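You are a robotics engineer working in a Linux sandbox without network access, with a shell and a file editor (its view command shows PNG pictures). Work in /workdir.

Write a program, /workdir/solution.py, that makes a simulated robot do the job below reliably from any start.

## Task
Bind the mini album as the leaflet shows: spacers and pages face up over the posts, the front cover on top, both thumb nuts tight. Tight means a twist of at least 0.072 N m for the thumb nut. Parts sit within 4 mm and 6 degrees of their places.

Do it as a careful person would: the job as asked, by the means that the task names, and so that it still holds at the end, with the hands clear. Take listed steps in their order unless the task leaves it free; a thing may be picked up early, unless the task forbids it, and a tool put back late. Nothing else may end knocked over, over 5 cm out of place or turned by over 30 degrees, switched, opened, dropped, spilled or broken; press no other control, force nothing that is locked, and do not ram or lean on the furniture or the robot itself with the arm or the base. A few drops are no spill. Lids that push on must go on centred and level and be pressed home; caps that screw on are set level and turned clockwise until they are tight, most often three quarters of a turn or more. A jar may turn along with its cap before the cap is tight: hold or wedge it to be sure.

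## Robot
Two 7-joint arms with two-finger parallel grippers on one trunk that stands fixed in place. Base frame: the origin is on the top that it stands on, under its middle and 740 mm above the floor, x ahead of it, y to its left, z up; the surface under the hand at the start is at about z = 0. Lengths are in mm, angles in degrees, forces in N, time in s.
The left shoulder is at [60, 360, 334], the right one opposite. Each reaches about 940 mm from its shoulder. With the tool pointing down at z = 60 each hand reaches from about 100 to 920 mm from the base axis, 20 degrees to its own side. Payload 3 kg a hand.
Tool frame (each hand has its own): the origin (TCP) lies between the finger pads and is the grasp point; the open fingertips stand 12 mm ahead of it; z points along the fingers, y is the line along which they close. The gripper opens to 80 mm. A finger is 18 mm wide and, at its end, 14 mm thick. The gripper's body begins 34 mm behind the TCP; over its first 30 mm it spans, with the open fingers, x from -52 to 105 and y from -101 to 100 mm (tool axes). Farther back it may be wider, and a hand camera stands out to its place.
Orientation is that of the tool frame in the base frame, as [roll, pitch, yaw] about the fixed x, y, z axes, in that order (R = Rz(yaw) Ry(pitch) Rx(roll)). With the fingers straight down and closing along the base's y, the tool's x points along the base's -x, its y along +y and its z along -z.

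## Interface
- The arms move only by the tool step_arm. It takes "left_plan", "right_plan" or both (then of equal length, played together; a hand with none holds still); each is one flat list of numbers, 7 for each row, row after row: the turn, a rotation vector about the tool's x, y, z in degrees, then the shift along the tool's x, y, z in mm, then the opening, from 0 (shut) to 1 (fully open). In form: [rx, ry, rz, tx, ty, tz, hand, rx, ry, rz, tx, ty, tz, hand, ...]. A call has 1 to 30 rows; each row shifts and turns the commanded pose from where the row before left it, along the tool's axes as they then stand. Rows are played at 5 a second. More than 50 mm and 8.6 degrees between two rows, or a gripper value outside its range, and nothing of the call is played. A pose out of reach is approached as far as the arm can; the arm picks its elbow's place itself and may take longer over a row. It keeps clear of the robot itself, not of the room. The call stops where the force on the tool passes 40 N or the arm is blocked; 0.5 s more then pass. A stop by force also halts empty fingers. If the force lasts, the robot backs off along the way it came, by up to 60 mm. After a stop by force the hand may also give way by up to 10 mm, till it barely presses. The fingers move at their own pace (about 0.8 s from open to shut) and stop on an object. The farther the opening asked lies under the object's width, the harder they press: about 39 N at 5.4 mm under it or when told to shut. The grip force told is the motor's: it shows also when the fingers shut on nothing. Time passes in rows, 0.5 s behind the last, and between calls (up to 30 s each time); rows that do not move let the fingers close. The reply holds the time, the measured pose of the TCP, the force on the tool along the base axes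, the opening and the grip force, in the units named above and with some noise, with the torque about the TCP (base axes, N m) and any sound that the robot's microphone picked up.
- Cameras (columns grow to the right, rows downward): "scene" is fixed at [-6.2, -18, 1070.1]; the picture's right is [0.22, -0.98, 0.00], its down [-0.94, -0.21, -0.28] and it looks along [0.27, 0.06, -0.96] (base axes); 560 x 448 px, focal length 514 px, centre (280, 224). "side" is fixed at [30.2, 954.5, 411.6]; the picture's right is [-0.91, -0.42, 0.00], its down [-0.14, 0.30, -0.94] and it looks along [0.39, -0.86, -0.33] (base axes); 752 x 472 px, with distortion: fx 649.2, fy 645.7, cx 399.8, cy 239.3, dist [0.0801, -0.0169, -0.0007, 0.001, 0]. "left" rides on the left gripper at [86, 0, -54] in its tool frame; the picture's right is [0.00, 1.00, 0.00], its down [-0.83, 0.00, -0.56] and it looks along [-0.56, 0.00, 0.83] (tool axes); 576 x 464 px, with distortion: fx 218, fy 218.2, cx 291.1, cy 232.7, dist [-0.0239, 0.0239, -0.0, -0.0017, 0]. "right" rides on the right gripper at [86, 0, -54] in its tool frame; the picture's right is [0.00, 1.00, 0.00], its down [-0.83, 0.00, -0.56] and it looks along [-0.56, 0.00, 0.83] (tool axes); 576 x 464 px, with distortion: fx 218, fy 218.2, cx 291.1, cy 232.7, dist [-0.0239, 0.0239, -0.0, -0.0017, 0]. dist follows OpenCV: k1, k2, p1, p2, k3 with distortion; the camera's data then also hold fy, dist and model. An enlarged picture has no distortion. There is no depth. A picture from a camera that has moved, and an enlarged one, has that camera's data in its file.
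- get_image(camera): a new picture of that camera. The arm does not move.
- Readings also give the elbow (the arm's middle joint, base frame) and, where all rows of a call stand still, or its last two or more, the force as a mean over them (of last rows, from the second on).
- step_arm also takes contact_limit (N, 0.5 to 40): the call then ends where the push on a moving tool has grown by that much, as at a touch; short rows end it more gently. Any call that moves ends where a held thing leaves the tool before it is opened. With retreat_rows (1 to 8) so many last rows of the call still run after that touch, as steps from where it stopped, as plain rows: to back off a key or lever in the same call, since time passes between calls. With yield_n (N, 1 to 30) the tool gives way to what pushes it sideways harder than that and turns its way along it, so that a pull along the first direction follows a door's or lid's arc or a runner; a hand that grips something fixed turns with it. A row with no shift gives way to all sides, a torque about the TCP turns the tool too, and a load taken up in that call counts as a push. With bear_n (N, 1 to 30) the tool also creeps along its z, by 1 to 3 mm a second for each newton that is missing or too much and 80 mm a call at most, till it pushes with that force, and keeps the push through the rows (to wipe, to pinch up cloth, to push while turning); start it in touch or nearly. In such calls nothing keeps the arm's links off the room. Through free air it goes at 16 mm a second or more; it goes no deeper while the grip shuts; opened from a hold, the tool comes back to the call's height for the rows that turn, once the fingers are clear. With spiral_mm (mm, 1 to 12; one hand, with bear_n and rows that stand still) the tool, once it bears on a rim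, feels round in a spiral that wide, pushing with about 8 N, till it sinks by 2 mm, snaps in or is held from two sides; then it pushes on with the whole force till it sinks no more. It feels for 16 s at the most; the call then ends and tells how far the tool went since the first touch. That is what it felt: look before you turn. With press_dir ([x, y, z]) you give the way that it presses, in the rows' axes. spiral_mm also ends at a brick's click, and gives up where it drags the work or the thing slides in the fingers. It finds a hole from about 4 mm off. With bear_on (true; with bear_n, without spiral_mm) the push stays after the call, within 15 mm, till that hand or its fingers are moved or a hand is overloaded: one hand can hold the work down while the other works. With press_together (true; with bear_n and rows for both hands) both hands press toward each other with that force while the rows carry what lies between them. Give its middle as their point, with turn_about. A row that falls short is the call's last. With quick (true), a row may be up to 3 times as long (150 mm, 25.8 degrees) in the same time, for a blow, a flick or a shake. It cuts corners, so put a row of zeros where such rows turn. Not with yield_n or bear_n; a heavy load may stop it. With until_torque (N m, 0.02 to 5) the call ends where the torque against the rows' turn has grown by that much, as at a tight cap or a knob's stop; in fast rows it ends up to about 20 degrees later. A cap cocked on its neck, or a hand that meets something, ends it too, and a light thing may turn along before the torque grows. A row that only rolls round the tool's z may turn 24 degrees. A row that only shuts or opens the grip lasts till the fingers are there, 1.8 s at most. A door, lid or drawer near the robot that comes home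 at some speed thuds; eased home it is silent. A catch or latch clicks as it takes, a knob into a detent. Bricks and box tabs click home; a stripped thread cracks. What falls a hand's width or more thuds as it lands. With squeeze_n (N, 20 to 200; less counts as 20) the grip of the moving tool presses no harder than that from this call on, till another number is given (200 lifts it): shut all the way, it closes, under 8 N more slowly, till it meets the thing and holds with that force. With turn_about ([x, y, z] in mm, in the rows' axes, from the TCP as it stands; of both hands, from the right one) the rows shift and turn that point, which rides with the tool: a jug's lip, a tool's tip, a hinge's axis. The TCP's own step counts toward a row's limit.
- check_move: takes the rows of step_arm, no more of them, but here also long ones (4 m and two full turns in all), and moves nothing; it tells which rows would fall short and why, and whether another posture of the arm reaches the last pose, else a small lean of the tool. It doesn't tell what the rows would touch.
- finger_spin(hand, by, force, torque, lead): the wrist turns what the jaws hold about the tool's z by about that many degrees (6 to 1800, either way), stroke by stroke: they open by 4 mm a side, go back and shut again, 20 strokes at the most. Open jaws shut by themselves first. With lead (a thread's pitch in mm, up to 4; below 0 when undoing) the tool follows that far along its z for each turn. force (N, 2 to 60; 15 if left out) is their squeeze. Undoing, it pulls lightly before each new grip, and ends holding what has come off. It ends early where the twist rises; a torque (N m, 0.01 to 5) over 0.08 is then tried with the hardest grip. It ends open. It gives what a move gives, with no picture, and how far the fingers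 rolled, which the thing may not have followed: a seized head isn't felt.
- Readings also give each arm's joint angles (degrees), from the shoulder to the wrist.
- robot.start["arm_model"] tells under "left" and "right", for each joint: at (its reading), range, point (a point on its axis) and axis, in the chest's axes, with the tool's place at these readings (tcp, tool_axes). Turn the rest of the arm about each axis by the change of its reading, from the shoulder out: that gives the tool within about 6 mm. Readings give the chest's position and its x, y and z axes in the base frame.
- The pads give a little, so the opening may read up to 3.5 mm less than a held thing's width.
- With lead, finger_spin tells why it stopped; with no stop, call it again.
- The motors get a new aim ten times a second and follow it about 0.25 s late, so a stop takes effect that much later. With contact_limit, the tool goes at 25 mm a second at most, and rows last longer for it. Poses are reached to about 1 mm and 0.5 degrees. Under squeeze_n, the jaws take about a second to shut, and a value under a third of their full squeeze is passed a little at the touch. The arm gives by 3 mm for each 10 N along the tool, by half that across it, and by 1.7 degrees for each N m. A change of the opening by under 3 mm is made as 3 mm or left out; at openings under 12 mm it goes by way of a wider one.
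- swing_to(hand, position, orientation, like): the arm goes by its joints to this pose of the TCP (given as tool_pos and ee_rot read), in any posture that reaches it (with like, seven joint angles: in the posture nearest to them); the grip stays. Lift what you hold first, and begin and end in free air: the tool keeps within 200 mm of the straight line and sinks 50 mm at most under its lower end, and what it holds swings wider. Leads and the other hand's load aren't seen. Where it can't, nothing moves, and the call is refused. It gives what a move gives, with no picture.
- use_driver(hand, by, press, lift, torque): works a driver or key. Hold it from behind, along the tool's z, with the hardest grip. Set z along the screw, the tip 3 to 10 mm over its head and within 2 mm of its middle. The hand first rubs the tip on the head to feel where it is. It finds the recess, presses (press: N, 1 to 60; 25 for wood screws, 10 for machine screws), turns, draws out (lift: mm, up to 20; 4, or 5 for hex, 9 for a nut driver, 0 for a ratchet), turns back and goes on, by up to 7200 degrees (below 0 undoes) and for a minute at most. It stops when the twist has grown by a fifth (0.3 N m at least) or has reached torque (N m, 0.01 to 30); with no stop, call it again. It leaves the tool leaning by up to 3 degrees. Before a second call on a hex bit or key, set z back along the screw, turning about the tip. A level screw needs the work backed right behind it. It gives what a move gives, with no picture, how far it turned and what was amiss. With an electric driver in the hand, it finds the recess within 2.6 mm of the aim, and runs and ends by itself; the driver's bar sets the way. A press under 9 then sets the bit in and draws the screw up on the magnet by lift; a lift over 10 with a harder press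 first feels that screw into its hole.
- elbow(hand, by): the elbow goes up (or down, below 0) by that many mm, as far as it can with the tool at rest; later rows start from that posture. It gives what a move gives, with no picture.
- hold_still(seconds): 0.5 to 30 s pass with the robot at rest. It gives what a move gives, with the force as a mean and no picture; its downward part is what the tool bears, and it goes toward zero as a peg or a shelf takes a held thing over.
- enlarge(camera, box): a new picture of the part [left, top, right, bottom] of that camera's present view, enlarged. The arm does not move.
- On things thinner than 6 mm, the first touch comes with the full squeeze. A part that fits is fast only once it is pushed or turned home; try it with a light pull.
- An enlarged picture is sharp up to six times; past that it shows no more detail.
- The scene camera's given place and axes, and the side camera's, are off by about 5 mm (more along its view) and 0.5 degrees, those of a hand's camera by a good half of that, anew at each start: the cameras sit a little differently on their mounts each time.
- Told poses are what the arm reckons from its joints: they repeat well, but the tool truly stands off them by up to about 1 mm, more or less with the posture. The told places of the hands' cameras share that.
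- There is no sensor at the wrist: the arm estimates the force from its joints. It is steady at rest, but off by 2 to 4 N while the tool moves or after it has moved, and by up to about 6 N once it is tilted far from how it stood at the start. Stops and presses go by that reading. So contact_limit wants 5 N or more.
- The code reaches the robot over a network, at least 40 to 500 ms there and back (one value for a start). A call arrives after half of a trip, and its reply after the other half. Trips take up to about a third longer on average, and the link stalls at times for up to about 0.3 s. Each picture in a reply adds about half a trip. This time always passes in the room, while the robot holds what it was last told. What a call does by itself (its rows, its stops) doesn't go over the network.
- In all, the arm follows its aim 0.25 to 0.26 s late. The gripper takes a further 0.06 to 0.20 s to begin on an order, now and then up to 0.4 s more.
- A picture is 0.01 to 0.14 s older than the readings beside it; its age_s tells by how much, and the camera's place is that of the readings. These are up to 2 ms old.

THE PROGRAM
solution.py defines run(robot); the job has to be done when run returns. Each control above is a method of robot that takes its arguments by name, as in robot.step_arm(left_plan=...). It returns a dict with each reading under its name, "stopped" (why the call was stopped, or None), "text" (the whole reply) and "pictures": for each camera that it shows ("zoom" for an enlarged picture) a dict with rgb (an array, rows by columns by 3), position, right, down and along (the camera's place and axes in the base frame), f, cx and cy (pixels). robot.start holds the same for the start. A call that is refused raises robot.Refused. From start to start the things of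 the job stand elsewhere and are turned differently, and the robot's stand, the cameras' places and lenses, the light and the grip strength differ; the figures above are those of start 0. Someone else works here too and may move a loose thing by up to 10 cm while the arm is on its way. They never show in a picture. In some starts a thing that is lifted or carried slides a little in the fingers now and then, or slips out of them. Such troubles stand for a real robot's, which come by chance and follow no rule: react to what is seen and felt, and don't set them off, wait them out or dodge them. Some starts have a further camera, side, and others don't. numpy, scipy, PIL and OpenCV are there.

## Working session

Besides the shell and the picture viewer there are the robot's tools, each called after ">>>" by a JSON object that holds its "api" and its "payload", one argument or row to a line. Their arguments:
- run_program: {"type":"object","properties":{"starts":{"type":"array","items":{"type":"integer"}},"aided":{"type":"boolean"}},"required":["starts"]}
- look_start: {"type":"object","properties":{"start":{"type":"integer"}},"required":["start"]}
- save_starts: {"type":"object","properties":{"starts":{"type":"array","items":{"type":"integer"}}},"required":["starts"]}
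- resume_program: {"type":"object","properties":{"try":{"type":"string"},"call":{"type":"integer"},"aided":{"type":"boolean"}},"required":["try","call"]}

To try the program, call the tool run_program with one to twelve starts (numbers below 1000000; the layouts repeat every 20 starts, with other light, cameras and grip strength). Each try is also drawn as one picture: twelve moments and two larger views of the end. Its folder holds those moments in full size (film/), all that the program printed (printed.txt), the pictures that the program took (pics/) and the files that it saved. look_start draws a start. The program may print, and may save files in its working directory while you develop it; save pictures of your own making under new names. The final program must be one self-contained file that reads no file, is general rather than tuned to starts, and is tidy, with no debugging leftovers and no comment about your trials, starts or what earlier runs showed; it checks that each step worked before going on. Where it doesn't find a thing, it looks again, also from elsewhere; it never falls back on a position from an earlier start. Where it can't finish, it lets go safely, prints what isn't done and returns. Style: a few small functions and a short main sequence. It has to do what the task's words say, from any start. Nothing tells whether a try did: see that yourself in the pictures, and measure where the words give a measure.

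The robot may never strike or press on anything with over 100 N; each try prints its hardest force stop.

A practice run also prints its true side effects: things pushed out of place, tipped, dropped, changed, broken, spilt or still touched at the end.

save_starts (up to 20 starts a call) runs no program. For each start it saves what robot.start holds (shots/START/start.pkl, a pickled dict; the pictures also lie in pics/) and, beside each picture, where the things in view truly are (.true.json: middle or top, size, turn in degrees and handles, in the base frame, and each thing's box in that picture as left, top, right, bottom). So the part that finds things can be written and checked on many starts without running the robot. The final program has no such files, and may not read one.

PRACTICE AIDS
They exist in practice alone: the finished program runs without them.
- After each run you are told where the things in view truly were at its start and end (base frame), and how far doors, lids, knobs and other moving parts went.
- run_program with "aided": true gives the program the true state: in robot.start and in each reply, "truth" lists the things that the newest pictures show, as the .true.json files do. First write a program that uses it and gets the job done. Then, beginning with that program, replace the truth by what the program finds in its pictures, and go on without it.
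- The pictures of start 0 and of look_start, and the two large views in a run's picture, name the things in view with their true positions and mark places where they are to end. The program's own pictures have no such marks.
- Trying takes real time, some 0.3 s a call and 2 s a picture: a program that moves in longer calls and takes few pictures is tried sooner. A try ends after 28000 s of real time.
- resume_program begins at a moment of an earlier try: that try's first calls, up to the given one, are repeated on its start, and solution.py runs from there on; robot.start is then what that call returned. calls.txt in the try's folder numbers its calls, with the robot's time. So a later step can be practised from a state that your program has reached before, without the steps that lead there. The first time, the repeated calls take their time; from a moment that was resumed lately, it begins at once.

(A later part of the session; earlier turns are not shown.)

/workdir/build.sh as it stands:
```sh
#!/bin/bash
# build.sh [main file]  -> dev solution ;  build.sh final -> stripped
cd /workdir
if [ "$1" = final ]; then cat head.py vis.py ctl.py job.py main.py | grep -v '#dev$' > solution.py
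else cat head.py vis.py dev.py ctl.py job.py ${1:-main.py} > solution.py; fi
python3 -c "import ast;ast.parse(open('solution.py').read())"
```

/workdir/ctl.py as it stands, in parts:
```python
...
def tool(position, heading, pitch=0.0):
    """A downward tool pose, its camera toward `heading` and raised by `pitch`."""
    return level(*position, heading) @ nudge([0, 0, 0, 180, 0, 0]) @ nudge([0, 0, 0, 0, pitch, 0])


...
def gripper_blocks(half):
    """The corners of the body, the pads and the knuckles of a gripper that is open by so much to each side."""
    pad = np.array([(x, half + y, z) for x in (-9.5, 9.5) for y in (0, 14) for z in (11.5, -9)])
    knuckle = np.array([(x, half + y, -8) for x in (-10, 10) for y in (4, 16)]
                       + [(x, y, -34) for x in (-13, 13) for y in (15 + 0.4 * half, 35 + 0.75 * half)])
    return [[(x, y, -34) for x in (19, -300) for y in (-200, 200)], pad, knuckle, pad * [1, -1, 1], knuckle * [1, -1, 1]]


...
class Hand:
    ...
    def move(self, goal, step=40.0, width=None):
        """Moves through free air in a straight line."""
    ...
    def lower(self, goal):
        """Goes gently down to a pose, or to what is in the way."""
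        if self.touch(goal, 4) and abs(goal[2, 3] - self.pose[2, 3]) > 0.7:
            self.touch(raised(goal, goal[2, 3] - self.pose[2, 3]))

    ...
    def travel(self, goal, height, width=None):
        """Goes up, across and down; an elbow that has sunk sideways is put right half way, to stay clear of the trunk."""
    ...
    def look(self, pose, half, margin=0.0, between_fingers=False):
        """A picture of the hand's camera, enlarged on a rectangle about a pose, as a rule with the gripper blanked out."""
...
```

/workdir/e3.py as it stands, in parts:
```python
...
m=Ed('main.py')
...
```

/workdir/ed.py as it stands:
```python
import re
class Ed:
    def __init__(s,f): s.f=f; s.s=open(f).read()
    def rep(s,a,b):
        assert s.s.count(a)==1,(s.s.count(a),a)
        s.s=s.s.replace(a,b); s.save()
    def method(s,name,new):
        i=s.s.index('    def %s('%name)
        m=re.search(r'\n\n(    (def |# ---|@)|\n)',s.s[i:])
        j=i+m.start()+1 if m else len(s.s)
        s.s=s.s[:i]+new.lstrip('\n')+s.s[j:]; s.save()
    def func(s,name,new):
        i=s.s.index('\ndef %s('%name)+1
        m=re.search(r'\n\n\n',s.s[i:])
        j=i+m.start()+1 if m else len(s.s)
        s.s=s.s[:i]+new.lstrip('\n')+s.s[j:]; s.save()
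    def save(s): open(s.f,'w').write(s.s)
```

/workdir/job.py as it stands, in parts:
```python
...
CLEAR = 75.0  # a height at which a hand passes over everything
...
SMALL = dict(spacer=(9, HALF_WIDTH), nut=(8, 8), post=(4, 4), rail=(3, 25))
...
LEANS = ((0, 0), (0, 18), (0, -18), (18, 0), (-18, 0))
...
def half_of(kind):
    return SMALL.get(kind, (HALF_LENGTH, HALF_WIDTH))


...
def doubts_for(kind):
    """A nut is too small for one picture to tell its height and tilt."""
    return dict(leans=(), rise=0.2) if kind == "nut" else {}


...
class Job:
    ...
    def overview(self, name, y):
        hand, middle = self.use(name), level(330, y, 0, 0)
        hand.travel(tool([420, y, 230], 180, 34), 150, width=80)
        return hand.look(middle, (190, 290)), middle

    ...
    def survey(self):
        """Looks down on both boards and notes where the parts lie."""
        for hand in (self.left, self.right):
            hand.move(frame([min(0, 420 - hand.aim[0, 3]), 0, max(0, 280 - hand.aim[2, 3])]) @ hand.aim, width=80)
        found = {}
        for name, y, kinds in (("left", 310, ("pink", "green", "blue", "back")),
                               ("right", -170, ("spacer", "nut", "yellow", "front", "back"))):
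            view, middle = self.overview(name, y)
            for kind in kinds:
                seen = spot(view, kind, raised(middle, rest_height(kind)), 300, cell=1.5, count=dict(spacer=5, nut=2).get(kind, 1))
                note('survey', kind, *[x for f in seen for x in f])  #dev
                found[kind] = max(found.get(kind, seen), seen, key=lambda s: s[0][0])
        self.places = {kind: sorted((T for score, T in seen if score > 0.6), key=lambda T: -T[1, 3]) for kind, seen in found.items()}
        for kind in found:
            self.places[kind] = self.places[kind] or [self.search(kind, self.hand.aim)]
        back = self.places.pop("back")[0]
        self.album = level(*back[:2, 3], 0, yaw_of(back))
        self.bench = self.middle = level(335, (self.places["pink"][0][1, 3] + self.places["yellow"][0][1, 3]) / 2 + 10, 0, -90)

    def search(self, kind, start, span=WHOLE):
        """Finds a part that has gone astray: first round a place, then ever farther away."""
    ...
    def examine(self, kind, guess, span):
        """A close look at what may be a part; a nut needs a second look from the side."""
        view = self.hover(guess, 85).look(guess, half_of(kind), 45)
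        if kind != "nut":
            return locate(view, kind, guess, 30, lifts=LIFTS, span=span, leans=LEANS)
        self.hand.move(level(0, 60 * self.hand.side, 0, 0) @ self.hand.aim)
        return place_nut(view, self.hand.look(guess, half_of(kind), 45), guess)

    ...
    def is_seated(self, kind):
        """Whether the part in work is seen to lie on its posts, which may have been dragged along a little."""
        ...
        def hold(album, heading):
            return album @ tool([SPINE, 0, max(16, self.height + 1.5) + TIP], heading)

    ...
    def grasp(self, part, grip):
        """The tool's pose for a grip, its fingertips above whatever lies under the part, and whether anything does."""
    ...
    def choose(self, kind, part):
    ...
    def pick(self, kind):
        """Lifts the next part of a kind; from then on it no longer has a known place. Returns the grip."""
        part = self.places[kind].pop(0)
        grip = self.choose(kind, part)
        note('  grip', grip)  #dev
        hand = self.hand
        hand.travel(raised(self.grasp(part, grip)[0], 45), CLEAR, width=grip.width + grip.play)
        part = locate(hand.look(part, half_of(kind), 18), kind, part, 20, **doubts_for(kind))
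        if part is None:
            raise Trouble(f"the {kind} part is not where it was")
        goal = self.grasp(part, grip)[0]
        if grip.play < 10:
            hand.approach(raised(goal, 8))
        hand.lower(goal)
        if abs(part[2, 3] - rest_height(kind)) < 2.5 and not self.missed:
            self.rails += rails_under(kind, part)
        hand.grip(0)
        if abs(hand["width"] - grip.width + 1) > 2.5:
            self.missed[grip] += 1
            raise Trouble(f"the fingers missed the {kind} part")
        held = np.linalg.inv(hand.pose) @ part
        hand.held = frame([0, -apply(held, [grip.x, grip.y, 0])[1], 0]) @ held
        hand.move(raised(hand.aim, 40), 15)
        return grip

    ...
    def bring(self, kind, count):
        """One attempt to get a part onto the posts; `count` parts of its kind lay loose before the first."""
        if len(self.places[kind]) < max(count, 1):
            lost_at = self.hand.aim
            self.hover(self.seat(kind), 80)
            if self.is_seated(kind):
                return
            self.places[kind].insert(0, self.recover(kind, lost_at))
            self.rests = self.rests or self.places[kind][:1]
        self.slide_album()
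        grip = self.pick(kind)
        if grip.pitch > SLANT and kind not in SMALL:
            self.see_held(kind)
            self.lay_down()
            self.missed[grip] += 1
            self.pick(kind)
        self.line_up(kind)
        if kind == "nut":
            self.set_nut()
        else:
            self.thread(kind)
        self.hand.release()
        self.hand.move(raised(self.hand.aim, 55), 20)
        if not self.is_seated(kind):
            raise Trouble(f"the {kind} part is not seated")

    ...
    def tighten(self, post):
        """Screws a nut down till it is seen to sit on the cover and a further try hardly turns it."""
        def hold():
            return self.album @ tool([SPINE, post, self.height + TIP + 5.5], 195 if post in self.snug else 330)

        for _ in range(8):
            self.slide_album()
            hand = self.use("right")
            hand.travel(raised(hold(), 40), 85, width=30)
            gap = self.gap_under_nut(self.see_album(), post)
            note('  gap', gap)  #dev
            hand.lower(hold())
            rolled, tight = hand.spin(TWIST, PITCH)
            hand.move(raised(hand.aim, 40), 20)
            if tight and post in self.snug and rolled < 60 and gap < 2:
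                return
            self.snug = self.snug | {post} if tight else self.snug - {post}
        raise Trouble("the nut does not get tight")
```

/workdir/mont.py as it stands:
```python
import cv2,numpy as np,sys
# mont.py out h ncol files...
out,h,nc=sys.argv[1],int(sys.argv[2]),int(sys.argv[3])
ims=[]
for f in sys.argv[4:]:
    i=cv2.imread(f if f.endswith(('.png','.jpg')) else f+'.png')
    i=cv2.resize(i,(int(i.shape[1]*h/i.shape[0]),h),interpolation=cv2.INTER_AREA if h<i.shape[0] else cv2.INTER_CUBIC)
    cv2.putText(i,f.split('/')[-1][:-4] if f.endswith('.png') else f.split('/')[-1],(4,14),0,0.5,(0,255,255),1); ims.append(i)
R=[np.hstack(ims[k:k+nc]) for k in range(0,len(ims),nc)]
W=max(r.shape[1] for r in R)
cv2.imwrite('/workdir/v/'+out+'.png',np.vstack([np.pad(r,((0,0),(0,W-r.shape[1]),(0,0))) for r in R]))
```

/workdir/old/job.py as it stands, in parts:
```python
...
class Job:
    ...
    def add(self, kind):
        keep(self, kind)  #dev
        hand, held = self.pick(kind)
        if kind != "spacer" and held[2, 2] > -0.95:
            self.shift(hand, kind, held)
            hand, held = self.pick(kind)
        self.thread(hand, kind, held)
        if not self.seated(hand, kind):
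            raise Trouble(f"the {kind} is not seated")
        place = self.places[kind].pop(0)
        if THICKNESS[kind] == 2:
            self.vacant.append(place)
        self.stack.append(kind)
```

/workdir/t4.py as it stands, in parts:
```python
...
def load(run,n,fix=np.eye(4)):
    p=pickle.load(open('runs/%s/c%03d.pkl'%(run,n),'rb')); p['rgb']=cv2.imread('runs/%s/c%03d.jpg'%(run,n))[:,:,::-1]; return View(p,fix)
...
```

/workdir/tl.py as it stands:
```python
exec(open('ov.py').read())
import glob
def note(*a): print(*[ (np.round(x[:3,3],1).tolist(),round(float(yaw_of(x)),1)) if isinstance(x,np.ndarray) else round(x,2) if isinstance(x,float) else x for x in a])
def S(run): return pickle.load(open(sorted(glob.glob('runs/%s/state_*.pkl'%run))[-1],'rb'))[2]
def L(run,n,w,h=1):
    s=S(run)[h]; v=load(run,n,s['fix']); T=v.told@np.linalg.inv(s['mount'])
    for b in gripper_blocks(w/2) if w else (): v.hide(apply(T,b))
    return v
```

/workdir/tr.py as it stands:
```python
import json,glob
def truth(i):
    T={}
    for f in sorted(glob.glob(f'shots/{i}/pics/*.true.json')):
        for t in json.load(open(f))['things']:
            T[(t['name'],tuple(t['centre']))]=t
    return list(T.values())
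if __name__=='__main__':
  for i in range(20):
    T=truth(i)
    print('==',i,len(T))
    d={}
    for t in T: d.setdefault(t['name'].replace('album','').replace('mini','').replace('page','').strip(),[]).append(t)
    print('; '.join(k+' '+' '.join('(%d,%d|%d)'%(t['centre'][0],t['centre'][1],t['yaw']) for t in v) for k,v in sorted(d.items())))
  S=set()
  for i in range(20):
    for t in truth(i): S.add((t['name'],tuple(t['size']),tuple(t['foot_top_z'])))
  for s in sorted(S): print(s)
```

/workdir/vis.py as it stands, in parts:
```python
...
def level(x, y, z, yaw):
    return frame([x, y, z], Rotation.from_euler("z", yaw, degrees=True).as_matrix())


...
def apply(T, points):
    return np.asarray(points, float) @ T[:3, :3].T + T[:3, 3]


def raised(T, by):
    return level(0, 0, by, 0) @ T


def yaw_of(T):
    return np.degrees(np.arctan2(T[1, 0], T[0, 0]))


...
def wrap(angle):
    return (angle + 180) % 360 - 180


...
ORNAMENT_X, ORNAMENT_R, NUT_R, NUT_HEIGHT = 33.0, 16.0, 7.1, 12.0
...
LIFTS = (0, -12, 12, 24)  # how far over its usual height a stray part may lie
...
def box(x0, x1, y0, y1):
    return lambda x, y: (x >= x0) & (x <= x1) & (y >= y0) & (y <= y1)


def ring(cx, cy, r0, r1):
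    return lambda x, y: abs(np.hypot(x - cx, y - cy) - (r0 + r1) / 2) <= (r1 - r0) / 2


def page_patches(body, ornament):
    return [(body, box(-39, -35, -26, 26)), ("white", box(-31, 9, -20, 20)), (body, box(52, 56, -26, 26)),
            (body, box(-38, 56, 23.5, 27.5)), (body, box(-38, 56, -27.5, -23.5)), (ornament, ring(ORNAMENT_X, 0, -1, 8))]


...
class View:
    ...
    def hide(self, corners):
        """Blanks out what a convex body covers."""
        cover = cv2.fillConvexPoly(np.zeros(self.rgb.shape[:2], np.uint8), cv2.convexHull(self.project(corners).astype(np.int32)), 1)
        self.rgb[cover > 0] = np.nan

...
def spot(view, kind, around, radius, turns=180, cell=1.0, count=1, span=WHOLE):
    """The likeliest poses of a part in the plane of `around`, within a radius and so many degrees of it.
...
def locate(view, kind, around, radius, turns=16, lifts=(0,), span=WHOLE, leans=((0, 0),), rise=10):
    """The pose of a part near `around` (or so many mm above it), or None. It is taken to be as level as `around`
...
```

```bash
cd /workdir && sed -n '/===== green/,$p' runs/041_start13/log.txt | cut -c1-170 | head -95
```

```text
===== green call 153
#154 step_arm R  [334.5, 205.9, 101.3] [0.8, -4.2, -1.6] 30.30 0.20 -0.38 [49, 43, 9, 91, 25, 69, 43]
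#155 step_arm R  [520.6, -469.9, 302.7] [1.6, -3.6, -1.3] 30.30 0.00 0.12 [15, -12, -28, 135, -7, 56, -8]
#156 swing_to R  [520.6, -469.9, 302.3] [0.1, -4.2, -0.2] 30.30 0.10 0.11 [-16, -11, 2, 135, 0, 55, -14]
#157 check_move L  every row is in reach
  grip Grip(hand='left', x=-15, y=0, heading=180, pitch=0, width=58, play=18, depth=np.float64(7.0))
#158 step_arm L  [468.7, 455.5, 74.8] [1.7, 0.0, 1.6] 76.20 0.00 -0.05 [-23, 12, 8, 152, -7, 17, 84]
#159 step_arm L  [467.9, 456.3, 66.3] [1.4, -1.0, 1.0] 76.20 0.10 -0.01 [-22, 13, 8, 152, -8, 15, 84]
#160 enlarge L 
   locate green 0 colour 0.90 agree 0.59 [472.4 472.8 16.5 y90.3 t0.0]
#161 step_arm L {'contact_limit': 7} [472.8, 458.6, 21.5] [1.1, -0.7, -0.5] 76.20 0.20 0.06 [-20, 22, 4, 149, -11, 9, 85]
#162 step_arm L {'squeeze_n': 25} [472.7, 458.7, 21.5] [1.1, -0.7, -0.5] 57.50 19.70 0.03 [-20, 22, 4, 149, -11, 9, 85]
#163 step_arm L  [472.0, 458.6, 61.6] [1.2, 0.7, -0.4] 57.50 20.00 -0.02 [-22, 15, 7, 151, -8, 15, 83]
#164 step_arm L  [472.0, 458.6, 64.9] [1.2, -0.2, -0.6] 57.50 19.60 0.01 [-22, 14, 7, 151, -8, 15, 83]
#165 step_arm L  [334.5, 103.0, 78.2] [0.9, 0.2, 0.5] 57.50 20.40 0.02 [-19, 13, 53, 158, -36, 17, -21]
#166 enlarge L 
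   locate yellow None colour 0.93 agree 1.00 [333.2 155.9 13.8 y-90.1 t0.0]
  posts 0.99 [-0.3 -0.4 0.0 y-0.2 t0.0] album [332.6 156.2 0.8 y-90.3 t0.0]
#167 step_arm L  [331.8, 170.6, 58.4] [1.4, -2.2, -0.2] 57.50 19.10 0.14 [-20, 12, 43, 164, -46, 11, -23]
#168 enlarge L 
   locate green 0 colour 0.77 agree 0.60 [331.5 157.3 51.8 y-89.9 t3.8]
  in hand change [-0.8 -0.2 -1.6 y0.4 t3.7]
  posts 0.97 [0.1 0.4 -0.0 y0.3 t0.0] album [333.3 156.1 0.8 y-90.0 t0.0]
#169 step_arm L  [333.0, 170.2, 46.1] [1.0, -1.2, 0.5] 57.50 20.00 0.10 [-14, 15, 32, 163, -54, 6, -18]
  approach miss [0.63, -0.35, 0.77]
#170 step_arm L  [333.2, 169.7, 46.8] [1.5, -0.5, 1.6] 57.50 19.80 0.08 [-14, 15, 33, 163, -53, 6, -19]
  approach miss [0.43, 0.15, 0.07]
#171 step_arm L  [333.2, 169.5, 46.4] [1.9, -0.9, 1.0] 57.50 20.00 0.01 [-13, 15, 32, 163, -53, 6, -19]
  approach miss [0.43, 0.35, 0.47]
#172 step_arm L  [334.3, 169.7, 46.9] [2.0, -0.4, 0.9] 57.50 19.90 0.08 [-13, 15, 32, 163, -52, 6, -20]
  approach miss [-0.67, 0.15, -0.03]
#173 step_arm L {'contact_limit': 7} [334.3, 169.3, 37.2] [2.0, -0.2, 0.9] 57.50 20.00 0.17 [-7, 17, 25, 161, -60, 4, -13] stopped in row 8 (left hand): the force on the 
  underside 29.01 19.08 False
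#174 step_arm L {'bear_n': 8, 'spiral_mm': 3, 'press_dir': [0.061048539534856866, -0.0017420729766758868, 0.9981332781760184]} [335.1, 170.1, 31.6] [0.6, -0.4, 1.4] 57.50
#175 step_arm L  [335.2, 170.0, 34.6] [1.1, -0.7, -0.5] 57.50 20.20 0.09 [-7, 18, 24, 161, -60, 3, -15]
  underside 22.43 19.08 True
#176 step_arm L {'squeeze_n': 25} [335.2, 170.0, 34.5] [1.1, -0.7, -0.4] 70.40 0.10 0.12 [-7, 18, 24, 161, -60, 3, -15]
#177 step_arm L  [335.4, 169.8, 89.3] [2.1, -1.2, -0.3] 70.40 0.00 -0.12 [-62, 10, 86, 168, -30, 11, -39]
#178 enlarge L 
   locate green 0 colour 0.90 agree 0.59 [334.8 158.8 18.5 y-90.6 t0.0]
  seated [-2.7 1.5 -0.3 y-0.7 t0.0]
  posts 1.00 [0.6 -1.4 0.0 y0.3 t0.0] album [333.6 158.2 0.8 y-90.3 t0.0]
===== spacer call 178
#179 step_arm L  [335.4, 169.7, 100.0] [1.6, -1.9, -2.0] 70.40 0.00 -0.01 [-75, 12, 98, 168, -30, 14, -38]
#180 step_arm L  [530.2, 499.5, 350.2] [1.8, 0.1, -0.7] 70.40 0.00 0.11 [-132, 22, 121, 127, -20, 66, 19]
#181 swing_to L  [530.3, 499.2, 349.7] [2.4, -0.7, 0.0] 70.40 0.10 0.09 [-26, -11, 9, 128, 1, 63, 2]
#182 check_move R  every row is in reach
  grip Grip(hand='right', x=0, y=0, heading=-90, pitch=35, width=18, play=18, depth=np.float64(8.0))
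#183 step_arm R  [224.9, -210.3, 74.9] [1.1, -4.0, -1.1] 36.40 0.10 -0.15 [9, 1, 25, 166, 21, 47, 9]
#184 step_arm R  [225.1, -210.3, 68.5] [2.0, -2.1, -0.5] 36.40 0.10 0.09 [9, 2, 25, 166, 20, 46, 9]
#185 enlarge R 
   locate spacer None colour 0.91 agree 0.93 [223.9 -207.6 17.8 y-84.7 t0.0]
#186 step_arm R {'contact_limit': 7} [224.1, -206.9, 24.1] [1.0, -4.8, -0.4] 36.40 0.00 -0.14 [9, 14, 23, 164, 17, 36, 11]
#187 step_arm R {'squeeze_n': 25} [224.1, -206.9, 24.1] [1.0, -4.8, -0.4] 17.30 20.00 -0.14 [9, 14, 23, 164, 17, 36, 11]
#188 step_arm R  [224.2, -206.6, 64.0] [0.3, -5.2, -1.3] 17.30 19.80 -0.27 [9, 4, 25, 165, 21, 44, 10]
#189 step_arm R  [389.0, 207.2, 82.0] [2.1, -3.6, -1.5] 17.30 20.10 -0.15 [35, 53, 24, 80, 9, 71, 49]
#190 enlarge R 
   locate green 0 colour 0.86 agree 0.49 [337.1 159.2 18.5 y-90.3 t0.0]
!!!!! the album is not where it was
#191 check_move R  every row is in reach
#192 step_arm R  [225.3, -209.6, 74.0] [1.5, -3.4, -1.4] 17.30 19.60 -0.01 [8, 1, 26, 166, 20, 47, 9]
#193 step_arm R  [225.2, -209.5, 47.4] [-0.8, -4.0, -0.2] 17.30 20.60 -0.08 [8, 8, 25, 165, 18, 41, 10]
#194 step_arm R {'contact_limit': 7} [225.1, -209.4, 23.8] [1.8, -4.4, -1.1] 17.30 19.70 -0.26 [8, 15, 23, 164, 16, 36, 11] stopped in row 8 (right hand): the force on th
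#195 step_arm R {'squeeze_n': 25} [225.1, -209.5, 23.8] [1.8, -4.4, -1.1] 30.30 0.10 -0.26 [8, 15, 23, 164, 16, 36, 11]
#196 step_arm R  [224.7, -209.7, 68.8] [2.7, -4.2, -0.1] 30.30 0.10 -0.29 [8, 2, 26, 166, 20, 46, 9]
#197 step_arm R  [224.7, -209.7, 90.2] [-1.6, -3.2, -1.5] 30.30 0.20 -0.20 [8, -3, 26, 166, 22, 51, 9]
#198 step_arm R  [224.4, -209.9, 99.9] [1.2, -2.9, -2.0] 30.30 0.00 -0.20 [8, -6, 26, 166, 22, 53, 9]
#199 step_arm R  [417.1, 157.9, 139.0] [0.9, -2.4, 0.4] 79.90 0.10 -0.24 [28, 44, 26, 88, 8, 74, 47]
#200 enlarge R 
  candidate 0.96 [336.6 146.2 16.0 y88.0 t0.0]
#201 step_arm R  [383.6, 146.6, 99.3] [2.4, -5.0, -0.4] 79.90 0.10 -0.24 [28, 43, 26, 97, 9, 66, 46]
#202 step_arm R  [383.5, 146.1, 85.6] [0.6, -3.4, -0.8] 79.90 0.20 -0.09 [28, 44, 26, 96, 9, 65, 46]
#203 enlarge R 
   locate green None colour 0.97 agree 0.95 [336.4 147.3 18.8 y89.6 t0.0]
#204 step_arm R  [335.7, 98.9, 80.8] [1.5, -2.8, -0.3] 70.00 0.10 0.11 [24, 28, 33, 128, -30, 31, -10]
#205 enlarge R 
   locate green None colour 0.97 agree 0.96 [336.3 148.4 18.8 y89.7 t0.0]
  posts 0.44 [0.7 0.2 0.0 y0.3 t0.0] album [335.8 149.1 0.8 y90.0 t0.0]
#206 step_arm R {'contact_limit': 7} [335.6, 99.8, 31.7] [-0.4, -2.6, -0.7] 70.00 0.10 0.25 [28, 35, 27, 126, -35, 27, -6]
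#207 step_arm R {'squeeze_n': 25} [335.6, 99.7, 31.6] [-0.4, -2.7, -0.7] 0.00 14.60 0.25 [28, 35, 27, 126, -35, 27, -6]
!!!!! the posts are not between the fingers
#208 step_arm R  [335.6, 99.4, 88.6] [2.9, -3.6, -1.6] 0.00 15.30 -0.02 [24, 27, 34, 129, -28, 32, -11]
#209 step_arm R  [335.6, 99.4, 98.8] [-0.1, -3.3, 0.2] 0.00 14.80 0.07 [23, 26, 35, 129, -27, 33, -12]
#210 step_arm R  [420.3, 148.3, 139.4] [0.4, -3.6, 1.3] 79.90 0.00 -0.34 [28, 43, 25, 89, 9, 74, 46]
#211 enlarge R 
  candidate 0.96 [336.3 146.4 16.0 y88.0 t0.0]
#212 step_arm R  [383.8, 146.6, 98.7] [2.8, -5.5, 0.7] 79.90 0.00 -0.22 [29, 43, 25, 96, 10, 67, 46]
#213 step_arm R  [383.5, 146.3, 85.6] [2.8, -2.5, -1.0] 79.90 0.10 0.00 [29, 44, 25, 96, 10, 66, 45]
#214 enlarge R 
   locate green None colour 0.97 agree 0.92 [336.4 147.1 19.0 y89.6 t0.0]
#215 step_arm R  [335.8, 98.5, 81.2] [1.0, -3.5, -0.6] 69.70 0.00 0.00 [24, 28, 32, 129, -29, 31, -10]
#216 enlarge R 
   locate green None colour 0.97 agree 0.95 [336.2 148.6 18.9 y89.6 t0.0]
  posts 0.47 [0.5 0.1 0.0 y-0.1 t0.0] album [336.2 149.1 0.9 y89.6 t0.0]
#217 step_arm R {'contact_limit': 7} [335.3, 99.5, 31.0] [1.6, -5.1, 0.6] 69.70 0.10 0.22 [29, 34, 26, 126, -35, 27, -6]
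```

```bash
cd /workdir && grep -H "   locate" runs/039_*/log.txt runs/041_*/log.txt | grep -v "041_start13\|039_start6" | awk '{k=$3; a=$8; n[k]++; if (a<0.8) {l[k]=l[k]" "a}} END {for (k in n) print k, n[k], l[k]}'; grep -h "^survey" runs/041_start13/log.txt | cut -c1-150; python3 mont.py m 420 2 runs/041_start13/c160.jpg $(ls runs/041_start13/c00*.jpg | head -1); ls runs/041_start14/; sed -n '/===== green/,/===== sp/p' runs/041_start11/log.txt | grep -c . ; grep -n "!!!!!" -B6 runs/041_start11/log.txt | cut -c1-150 | tail -8
```

```text
spacer 150  0.75 0.77 0.77
front 162  0.77 0.79 0.76 0.78 0.78 0.71 0.73 0.00 0.78 0.77 0.75 0.76 0.74 0.74 0.77 0.77 0.77 0.72 0.72 0.73 0.75 0.00 0.00 0.78 0.74 0.73 0.74 0.77 0.77 0.72 0.76 0.74 0.76 0.00 0.77 0.75 0.74 0.77 0.78 0.78 0.74 0.70 0.74 0.68 0.74 0.77 0.77 0.78 0.75 0.79 0.74 0.70 0.73 0.75 0.77
nut 134  0.77 0.73 0.00 0.00 0.73 0.75 0.76 0.74 0.79 0.79 0.66 0.77 0.68 0.77 0.73 0.79 0.77 0.77 0.73
yellow 50 
pink 60  0.00 0.00 0.00
back 90 
blue 76  0.00 0.77 0.79 0.79 0.00
green 53  0.00
survey pink 0.96 [369.0 404.5 16.0 y-88.0 t0.0]
survey green 0.67 [468.0 470.5 16.0 y92.0 t0.0]
survey blue 0.94 [270.0 449.5 16.0 y-88.0 t0.0]
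survey back 0.97 [405.0 164.5 3.0 y140.0 t0.0]
survey spacer 0.95 [228.0 -260.0 17.0 y-84.0 t0.0] 0.95 [225.0 -210.5 17.0 y-84.0 t0.0] 0.95 [211.5 -60.5 17.0 y-84.0 t0.0] 0.94 [216.0 -110.0 17.0 y-
survey nut 0.86 [387.0 -236.0 18.0 y0.0 t0.0] 0.85 [328.5 -242.0 18.0 y0.0 t0.0]
survey yellow 0.81 [316.5 -110.0 16.0 y-84.0 t0.0]
survey front 0.91 [417.0 -123.5 17.0 y-84.0 t0.0]
survey back 0.32 [396.0 122.5 3.0 y136.0 t0.0]
c006.jpg
c006.pkl
c011.jpg
c011.pkl
c015.jpg
c015.pkl
c017.jpg
c017.pkl
c019.jpg
c019.pkl
c024.jpg
c024.pkl
c026.jpg
c026.pkl
c028.jpg
c028.pkl
c031.jpg
c031.pkl
c043.jpg
c043.pkl
c048.jpg
c048.pkl
c050.jpg
c050.pkl
c057.jpg
c057.pkl
c062.jpg
c062.pkl
c071.jpg
c071.pkl
c073.jpg
c073.pkl
c082.jpg
c082.pkl
c089.jpg
c089.pkl
c095.jpg
c095.pkl
c097.jpg
c097.pkl
c105.jpg
c105.pkl
c112.jpg
c112.pkl
c120.jpg
c120.pkl
c122.jpg
c122.pkl
c131.jpg
c131.pkl
c136.jpg
c136.pkl
c142.jpg
c142.pkl
c144.jpg
c144.pkl
c150.jpg
c150.pkl
c156.jpg
c156.pkl
c162.jpg
c162.pkl
c164.jpg
c164.pkl
c172.jpg
c172.pkl
c178.jpg
c178.pkl
c183.jpg
c183.pkl
c185.jpg
c185.pkl
c190.jpg
c190.pkl
c196.jpg
c196.pkl
c202.jpg
c202.pkl
c216.jpg
c216.pkl
c225.jpg
c225.pkl
c227.jpg
c227.pkl
c233.jpg
c233.pkl
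c239.jpg
c239.pkl
c244.jpg
c244.pkl
c246.jpg
c246.pkl
c253.jpg
c253.pkl
c260.jpg
c260.pkl
c266.jpg
c266.pkl
c268.jpg
c268.pkl
c274.jpg
c274.pkl
c278.jpg
c278.pkl
c280.jpg
c280.pkl
c295.jpg
c295.pkl
c304.jpg
c304.pkl
c309.jpg
c309.pkl
c317.jpg
c317.pkl
c319.jpg
c319.pkl
c326.jpg
c326.pkl
c332.jpg
c332.pkl
c342.jpg
c342.pkl
c351.jpg
c351.pkl
c356.jpg
c356.pkl
c361.jpg
c361.pkl
c363.jpg
c363.pkl
c369.jpg
c369.pkl
c374.jpg
c374.pkl
c380.jpg
c380.pkl
calls.txt
film
film.png
log.txt
pics
printed.txt
solution.py
state_028.pkl
state_057.pkl
state_082.pkl
state_105.pkl
state_131.pkl
state_150.pkl
state_172.pkl
state_190.pkl
state_233.pkl
state_253.pkl
state_278.pkl
state_317.pkl
state_335.pkl
state_361.pkl
38
--
604-#379 step_arm R  [277.5, -59.0, 50.0] [0.9, -1.6, -1.7] 14.00 23.50 -0.30 [52, 19, -6, 142, 36, 50, 17] head pan, tilt: [7.4, 63.5]
605-  underside 33.10 nut
606-#380 step_arm R {'squeeze_n': 25} [278.2, -59.4, 49.4] [0.8, -0.6, -0.8] 27.10 0.00 -0.10 [52, 19, -6, 142, 36, 50, 17] head pan, tilt: [7.4, 63.5
607-#381 step_arm R  [277.7, -59.8, 104.9] [0.2, 0.3, -0.4] 27.10 0.10 -0.23 [52, 10, -7, 144, 32, 56, 22] head pan, tilt: [7.4, 63.5]
608-#382 enlarge R 
609-   locate front 0 colour -0.58 agree 0.00 None
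610:!!!!! the album is not where it was
```

View /workdir/v/m.png

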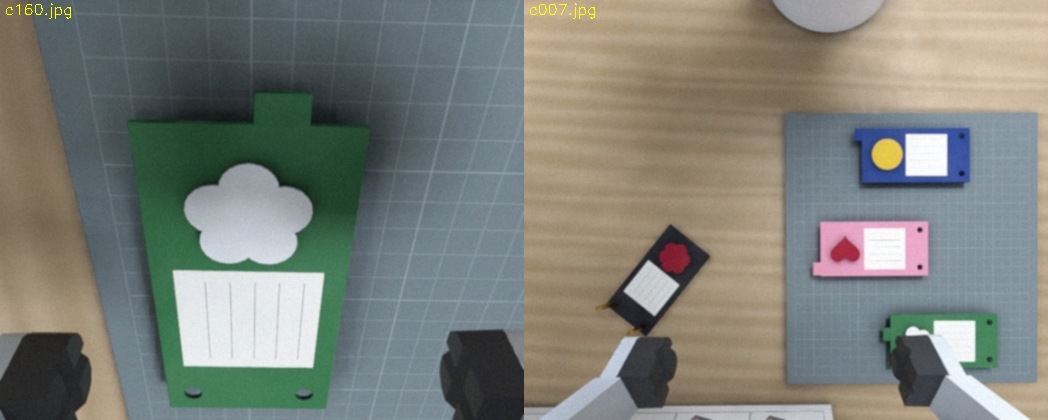

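View /workdir/runs/041_start14/film.png

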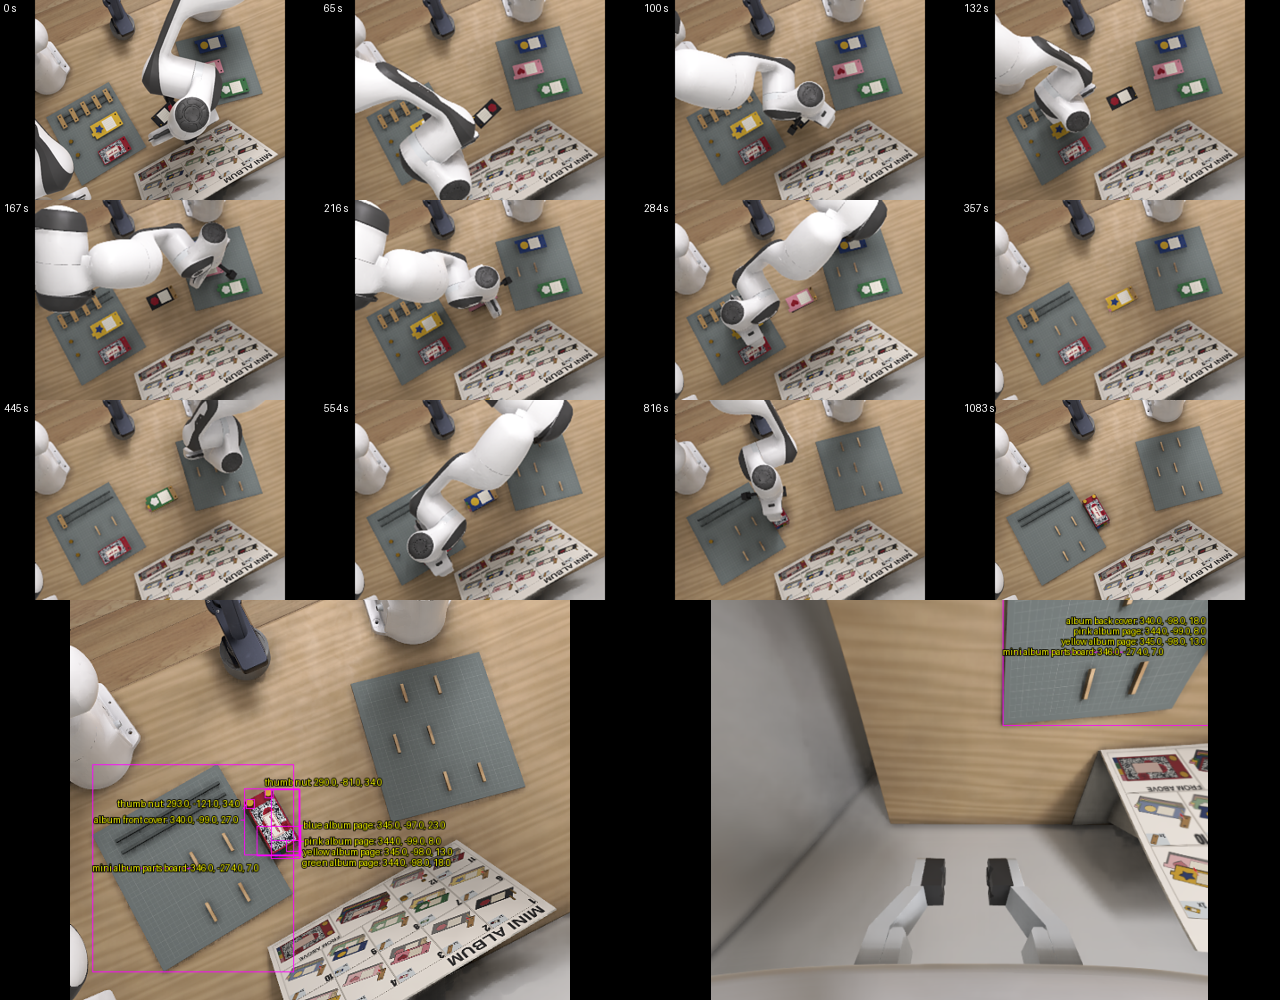

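```bash
cd /workdir && grep -B1 "locate front.*agree 0.00" runs/039_*/log.txt runs/041_*/log.txt | cut -c1-120; python3 mont.py m 420 3 runs/041_start11/c382.jpg shots/14/pics/000_scene.png shots/11/pics/000_scene.png
```

```text
runs/039_start2/log.txt-#284 enlarge R 
runs/039_start2/log.txt:   locate front 0 colour -0.19 agree 0.00 None
--
runs/039_start9/log.txt-#311 enlarge R 
runs/039_start9/log.txt:   locate front 0 colour -0.19 agree 0.00 None
--
runs/039_start9/log.txt-#334 enlarge R 
runs/039_start9/log.txt:   locate front 0 colour -0.19 agree 0.00 None
--
runs/041_start11/log.txt-#382 enlarge R 
runs/041_start11/log.txt:   locate front 0 colour -0.58 agree 0.00 None
```

View /workdir/v/m.png

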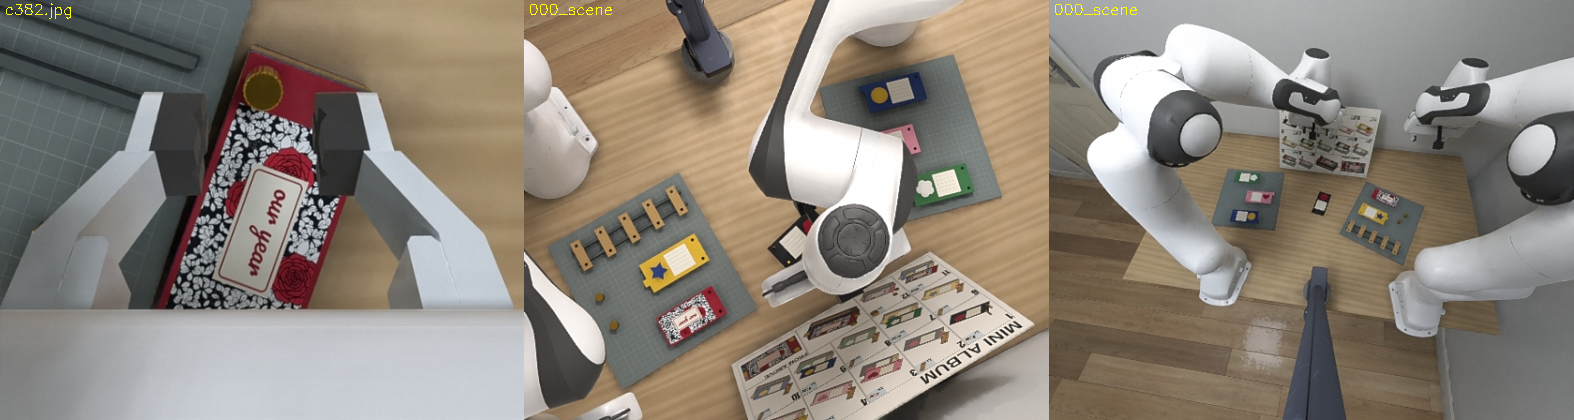

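```bash
cd /workdir && cp vis.py old/vis_041.py && python3 - <<'EOF'
from ed import Ed
e=Ed('vis.py')
e.rep('''            (body, box(-38, 56, 23.5, 27.5)), (body, box(-38, 56, -27.5, -23.5)), (ornament, ring(ORNAMENT_X, 0, -1, 8))]''',
'''            (body, box(-38, 56, 23.5, 27.5)), (body, box(-38, 56, -27.5, -23.5)), (ornament, ring(ORNAMENT_X, 0, -1, 8)),
            (body, lambda x, y: ring(ORNAMENT_X, 0, 18.5, 22)(x, y) & (abs(y) < 20))]''')
e=Ed('job.py')
e.rep('''        self.places = {kind: sorted((T for score, T in seen if score > 0.6), key=lambda T: -T[1, 3]) for kind, seen in found.items()}
        for kind in found:
            self.places[kind] = self.places[kind] or [self.search(kind, self.hand.aim)]
''','''        self.places = {kind: sorted((T for score, T in seen if score > (0.6 if kind in SMALL else 0.75)), key=lambda T: -T[1, 3])
                       for kind, seen in found.items()}
        for kind, seen in found.items():
            self.places[kind] = self.places[kind] or [self.search(kind, seen[0][1])]
''')
e.rep('return locate(view, kind, guess, 30, lifts=LIFTS, span=span, leans=LEANS)','return locate(view, kind, guess, 30, 180, LIFTS, span, LEANS)')
e.rep('''        part = self.places[kind].pop(0)
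        grip = self.choose(kind, part)
''','''        place = self.places[kind].pop(0)
        grip = self.choose(kind, place)
''')
e.rep('''        hand.travel(raised(self.grasp(part, grip)[0], 45), CLEAR, width=grip.width + grip.play)
        part = locate(hand.look(part, half_of(kind), 18), kind, part, 20, **doubts_for(kind))
        if part is None:
''','''        hand.travel(raised(self.grasp(place, grip)[0], 45), CLEAR, width=grip.width + grip.play)
        part = locate(hand.look(place, half_of(kind), 18), kind, place, 20, 180, **doubts_for(kind))
        if part is None or abs(wrap(yaw_of(part) - yaw_of(place))) > 30:
''')
e.rep('''        self.hand.move(raised(self.hand.aim, 55), 20)
        if not self.is_seated(kind):''','''        self.hand.move(raised(self.hand.aim, 55), 20)
        self.hand.grip(76)
        if not self.is_seated(kind):''')
e.rep('''85, width=30)
''','''85, width=76)
''')
e.rep('''            hand.lower(hold())
''','''            hand.grip(30)
            hand.lower(hold())
''')
EOF
cat > t16.py <<'EOF'
exec(open('tl.py').read())
import re,os
def note(*a): pass
exec(open('tr.py').read().split("if __name__")[0])
names=dict(pink='pink album page',green='green album page',blue='blue album page',yellow='yellow album page',back='album back cover')
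for run in sorted(glob.glob('runs/039*')+glob.glob('runs/041*')+glob.glob('runs/03[12]*')):
    r=run[5:]; s=int(r.split('start')[1]); T={t['name']:t for t in truth(s%20)}
    ns=[int(m.group(1)) for m in re.finditer(r'#(\d+) enlarge',open(run+'/log.txt').read())][:2]
    st=S(r); out=[]
    for n,h,y,kinds in zip(ns,(0,1),(310,-170),(('pink','green','blue','back'),('yellow',))):
        v=load(r,n,np.eye(4)); P=v.told@np.linalg.inv(st[h]['mount'])
        for b in gripper_blocks(40): v.hide(apply(P,b))
        for k in kinds:
            t=T[names[k]]; z=3 if k=='back' else 16
            a=spot(v,k,level(*t['centre'][:2],z,t['yaw']),25,12,cell=1.5)[0][0]
            b=spot(v,k,level(*t['centre'][:2],z,t['yaw']+180),25,12,cell=1.5)[0][0]
            out.append('%s %.2f/%.2f'%(k,a,b))
    print(r,*out)
EOF
python3 t16.py
```

```text
031_start0 pink 0.98/0.53 green 0.88/0.73 blue 0.89/0.41 back 0.95/0.42 yellow 0.96/0.45
031_start1 pink 0.98/0.51 green 0.82/0.68 blue 0.90/0.41 back 0.94/0.43 yellow 0.85/0.41
031_start15 pink 0.97/0.50 green 0.97/0.79 blue 0.94/0.42 back 0.95/0.43 yellow 0.92/0.43
031_start5 pink 0.99/0.52 green 0.96/0.79 blue 0.85/0.40 back 0.90/0.39 yellow 0.89/0.43
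031_start8 pink 0.98/0.49 green 0.94/0.77 blue 0.85/0.38 back 0.76/0.38 yellow 0.92/0.44
031_start9 pink 0.99/0.53 green 0.99/0.80 blue 0.87/0.41 back 0.95/0.41 yellow 0.93/0.44
032_start0 pink 0.99/0.53 green 0.88/0.73 blue 0.89/0.41 back 0.95/0.42 yellow 0.96/0.45
032_start15 pink 0.97/0.50 green 0.97/0.79 blue 0.94/0.42 back 0.94/0.42 yellow 0.92/0.43
032_start2 pink 0.99/0.52 green 0.80/0.64 blue 0.91/0.41 back 0.97/0.42 yellow 0.95/0.44
032_start3 pink 0.98/0.52 green 0.98/0.79 blue 0.92/0.42 back 0.92/0.53 yellow 0.93/0.44
032_start8 pink 0.98/0.49 green 0.93/0.77 blue 0.85/0.38 back 0.77/0.38 yellow 0.93/0.45
032_start9 pink 0.99/0.53 green 0.99/0.80 blue 0.86/0.40 back 0.95/0.41 yellow 0.93/0.44
039_start0 pink 0.99/0.54 green 0.88/0.72 blue 0.89/0.41 back 0.96/0.41 yellow 0.95/0.44
039_start2 pink 0.98/0.51 green 0.80/0.64 blue 0.90/0.41 back 0.96/0.42 yellow 0.94/0.43
039_start4 pink 0.99/0.52 green 0.88/0.74 blue 0.88/0.41 back 0.95/0.41 yellow 0.95/0.45
039_start6 pink 0.97/0.49 green 0.96/0.80 blue 0.89/0.40 back 0.91/0.40 yellow 0.80/0.39
039_start7 pink 0.98/0.51 green 0.77/0.67 blue 0.85/0.40 back 0.90/0.40 yellow 0.94/0.45
039_start9 pink 0.99/0.53 green 0.99/0.80 blue 0.87/0.40 back 0.94/0.41 yellow 0.92/0.44
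041_start10 pink 0.95/0.47 green 0.95/0.77 blue 0.86/0.38 back 0.87/0.41 yellow 0.94/0.45
041_start11 pink 0.99/0.52 green 0.94/0.73 blue 0.92/0.41 back 0.62/0.37 yellow 0.93/0.44
041_start12 pink 0.97/0.50 green 0.97/0.78 blue 0.97/0.42 back 0.41/0.38 yellow 0.85/0.42
041_start13 pink 0.94/0.48 green 0.62/0.64 blue 0.91/0.41 back 0.94/0.42 yellow 0.76/0.38
041_start14 pink 1.00/0.54 green 0.97/0.78 blue 0.86/0.40 back 0.58/0.37 yellow 0.93/0.45
041_start16 pink 0.96/0.50 green 0.86/0.76 blue 0.94/0.43 back 0.97/0.43 yellow 0.89/0.44
```

```bash
cd /workdir && python3 - <<'EOF'
from ed import Ed
e=Ed('job.py')
e.rep('''        hand.travel(tool([420, y, 230], 180, 34), 150, width=80)''','''        hand.travel(tool([470 if name == "left" else 420, y, 230], 180, 34), 150, width=80)''')
EOF
./build.sh
```

```text
(no output)
```

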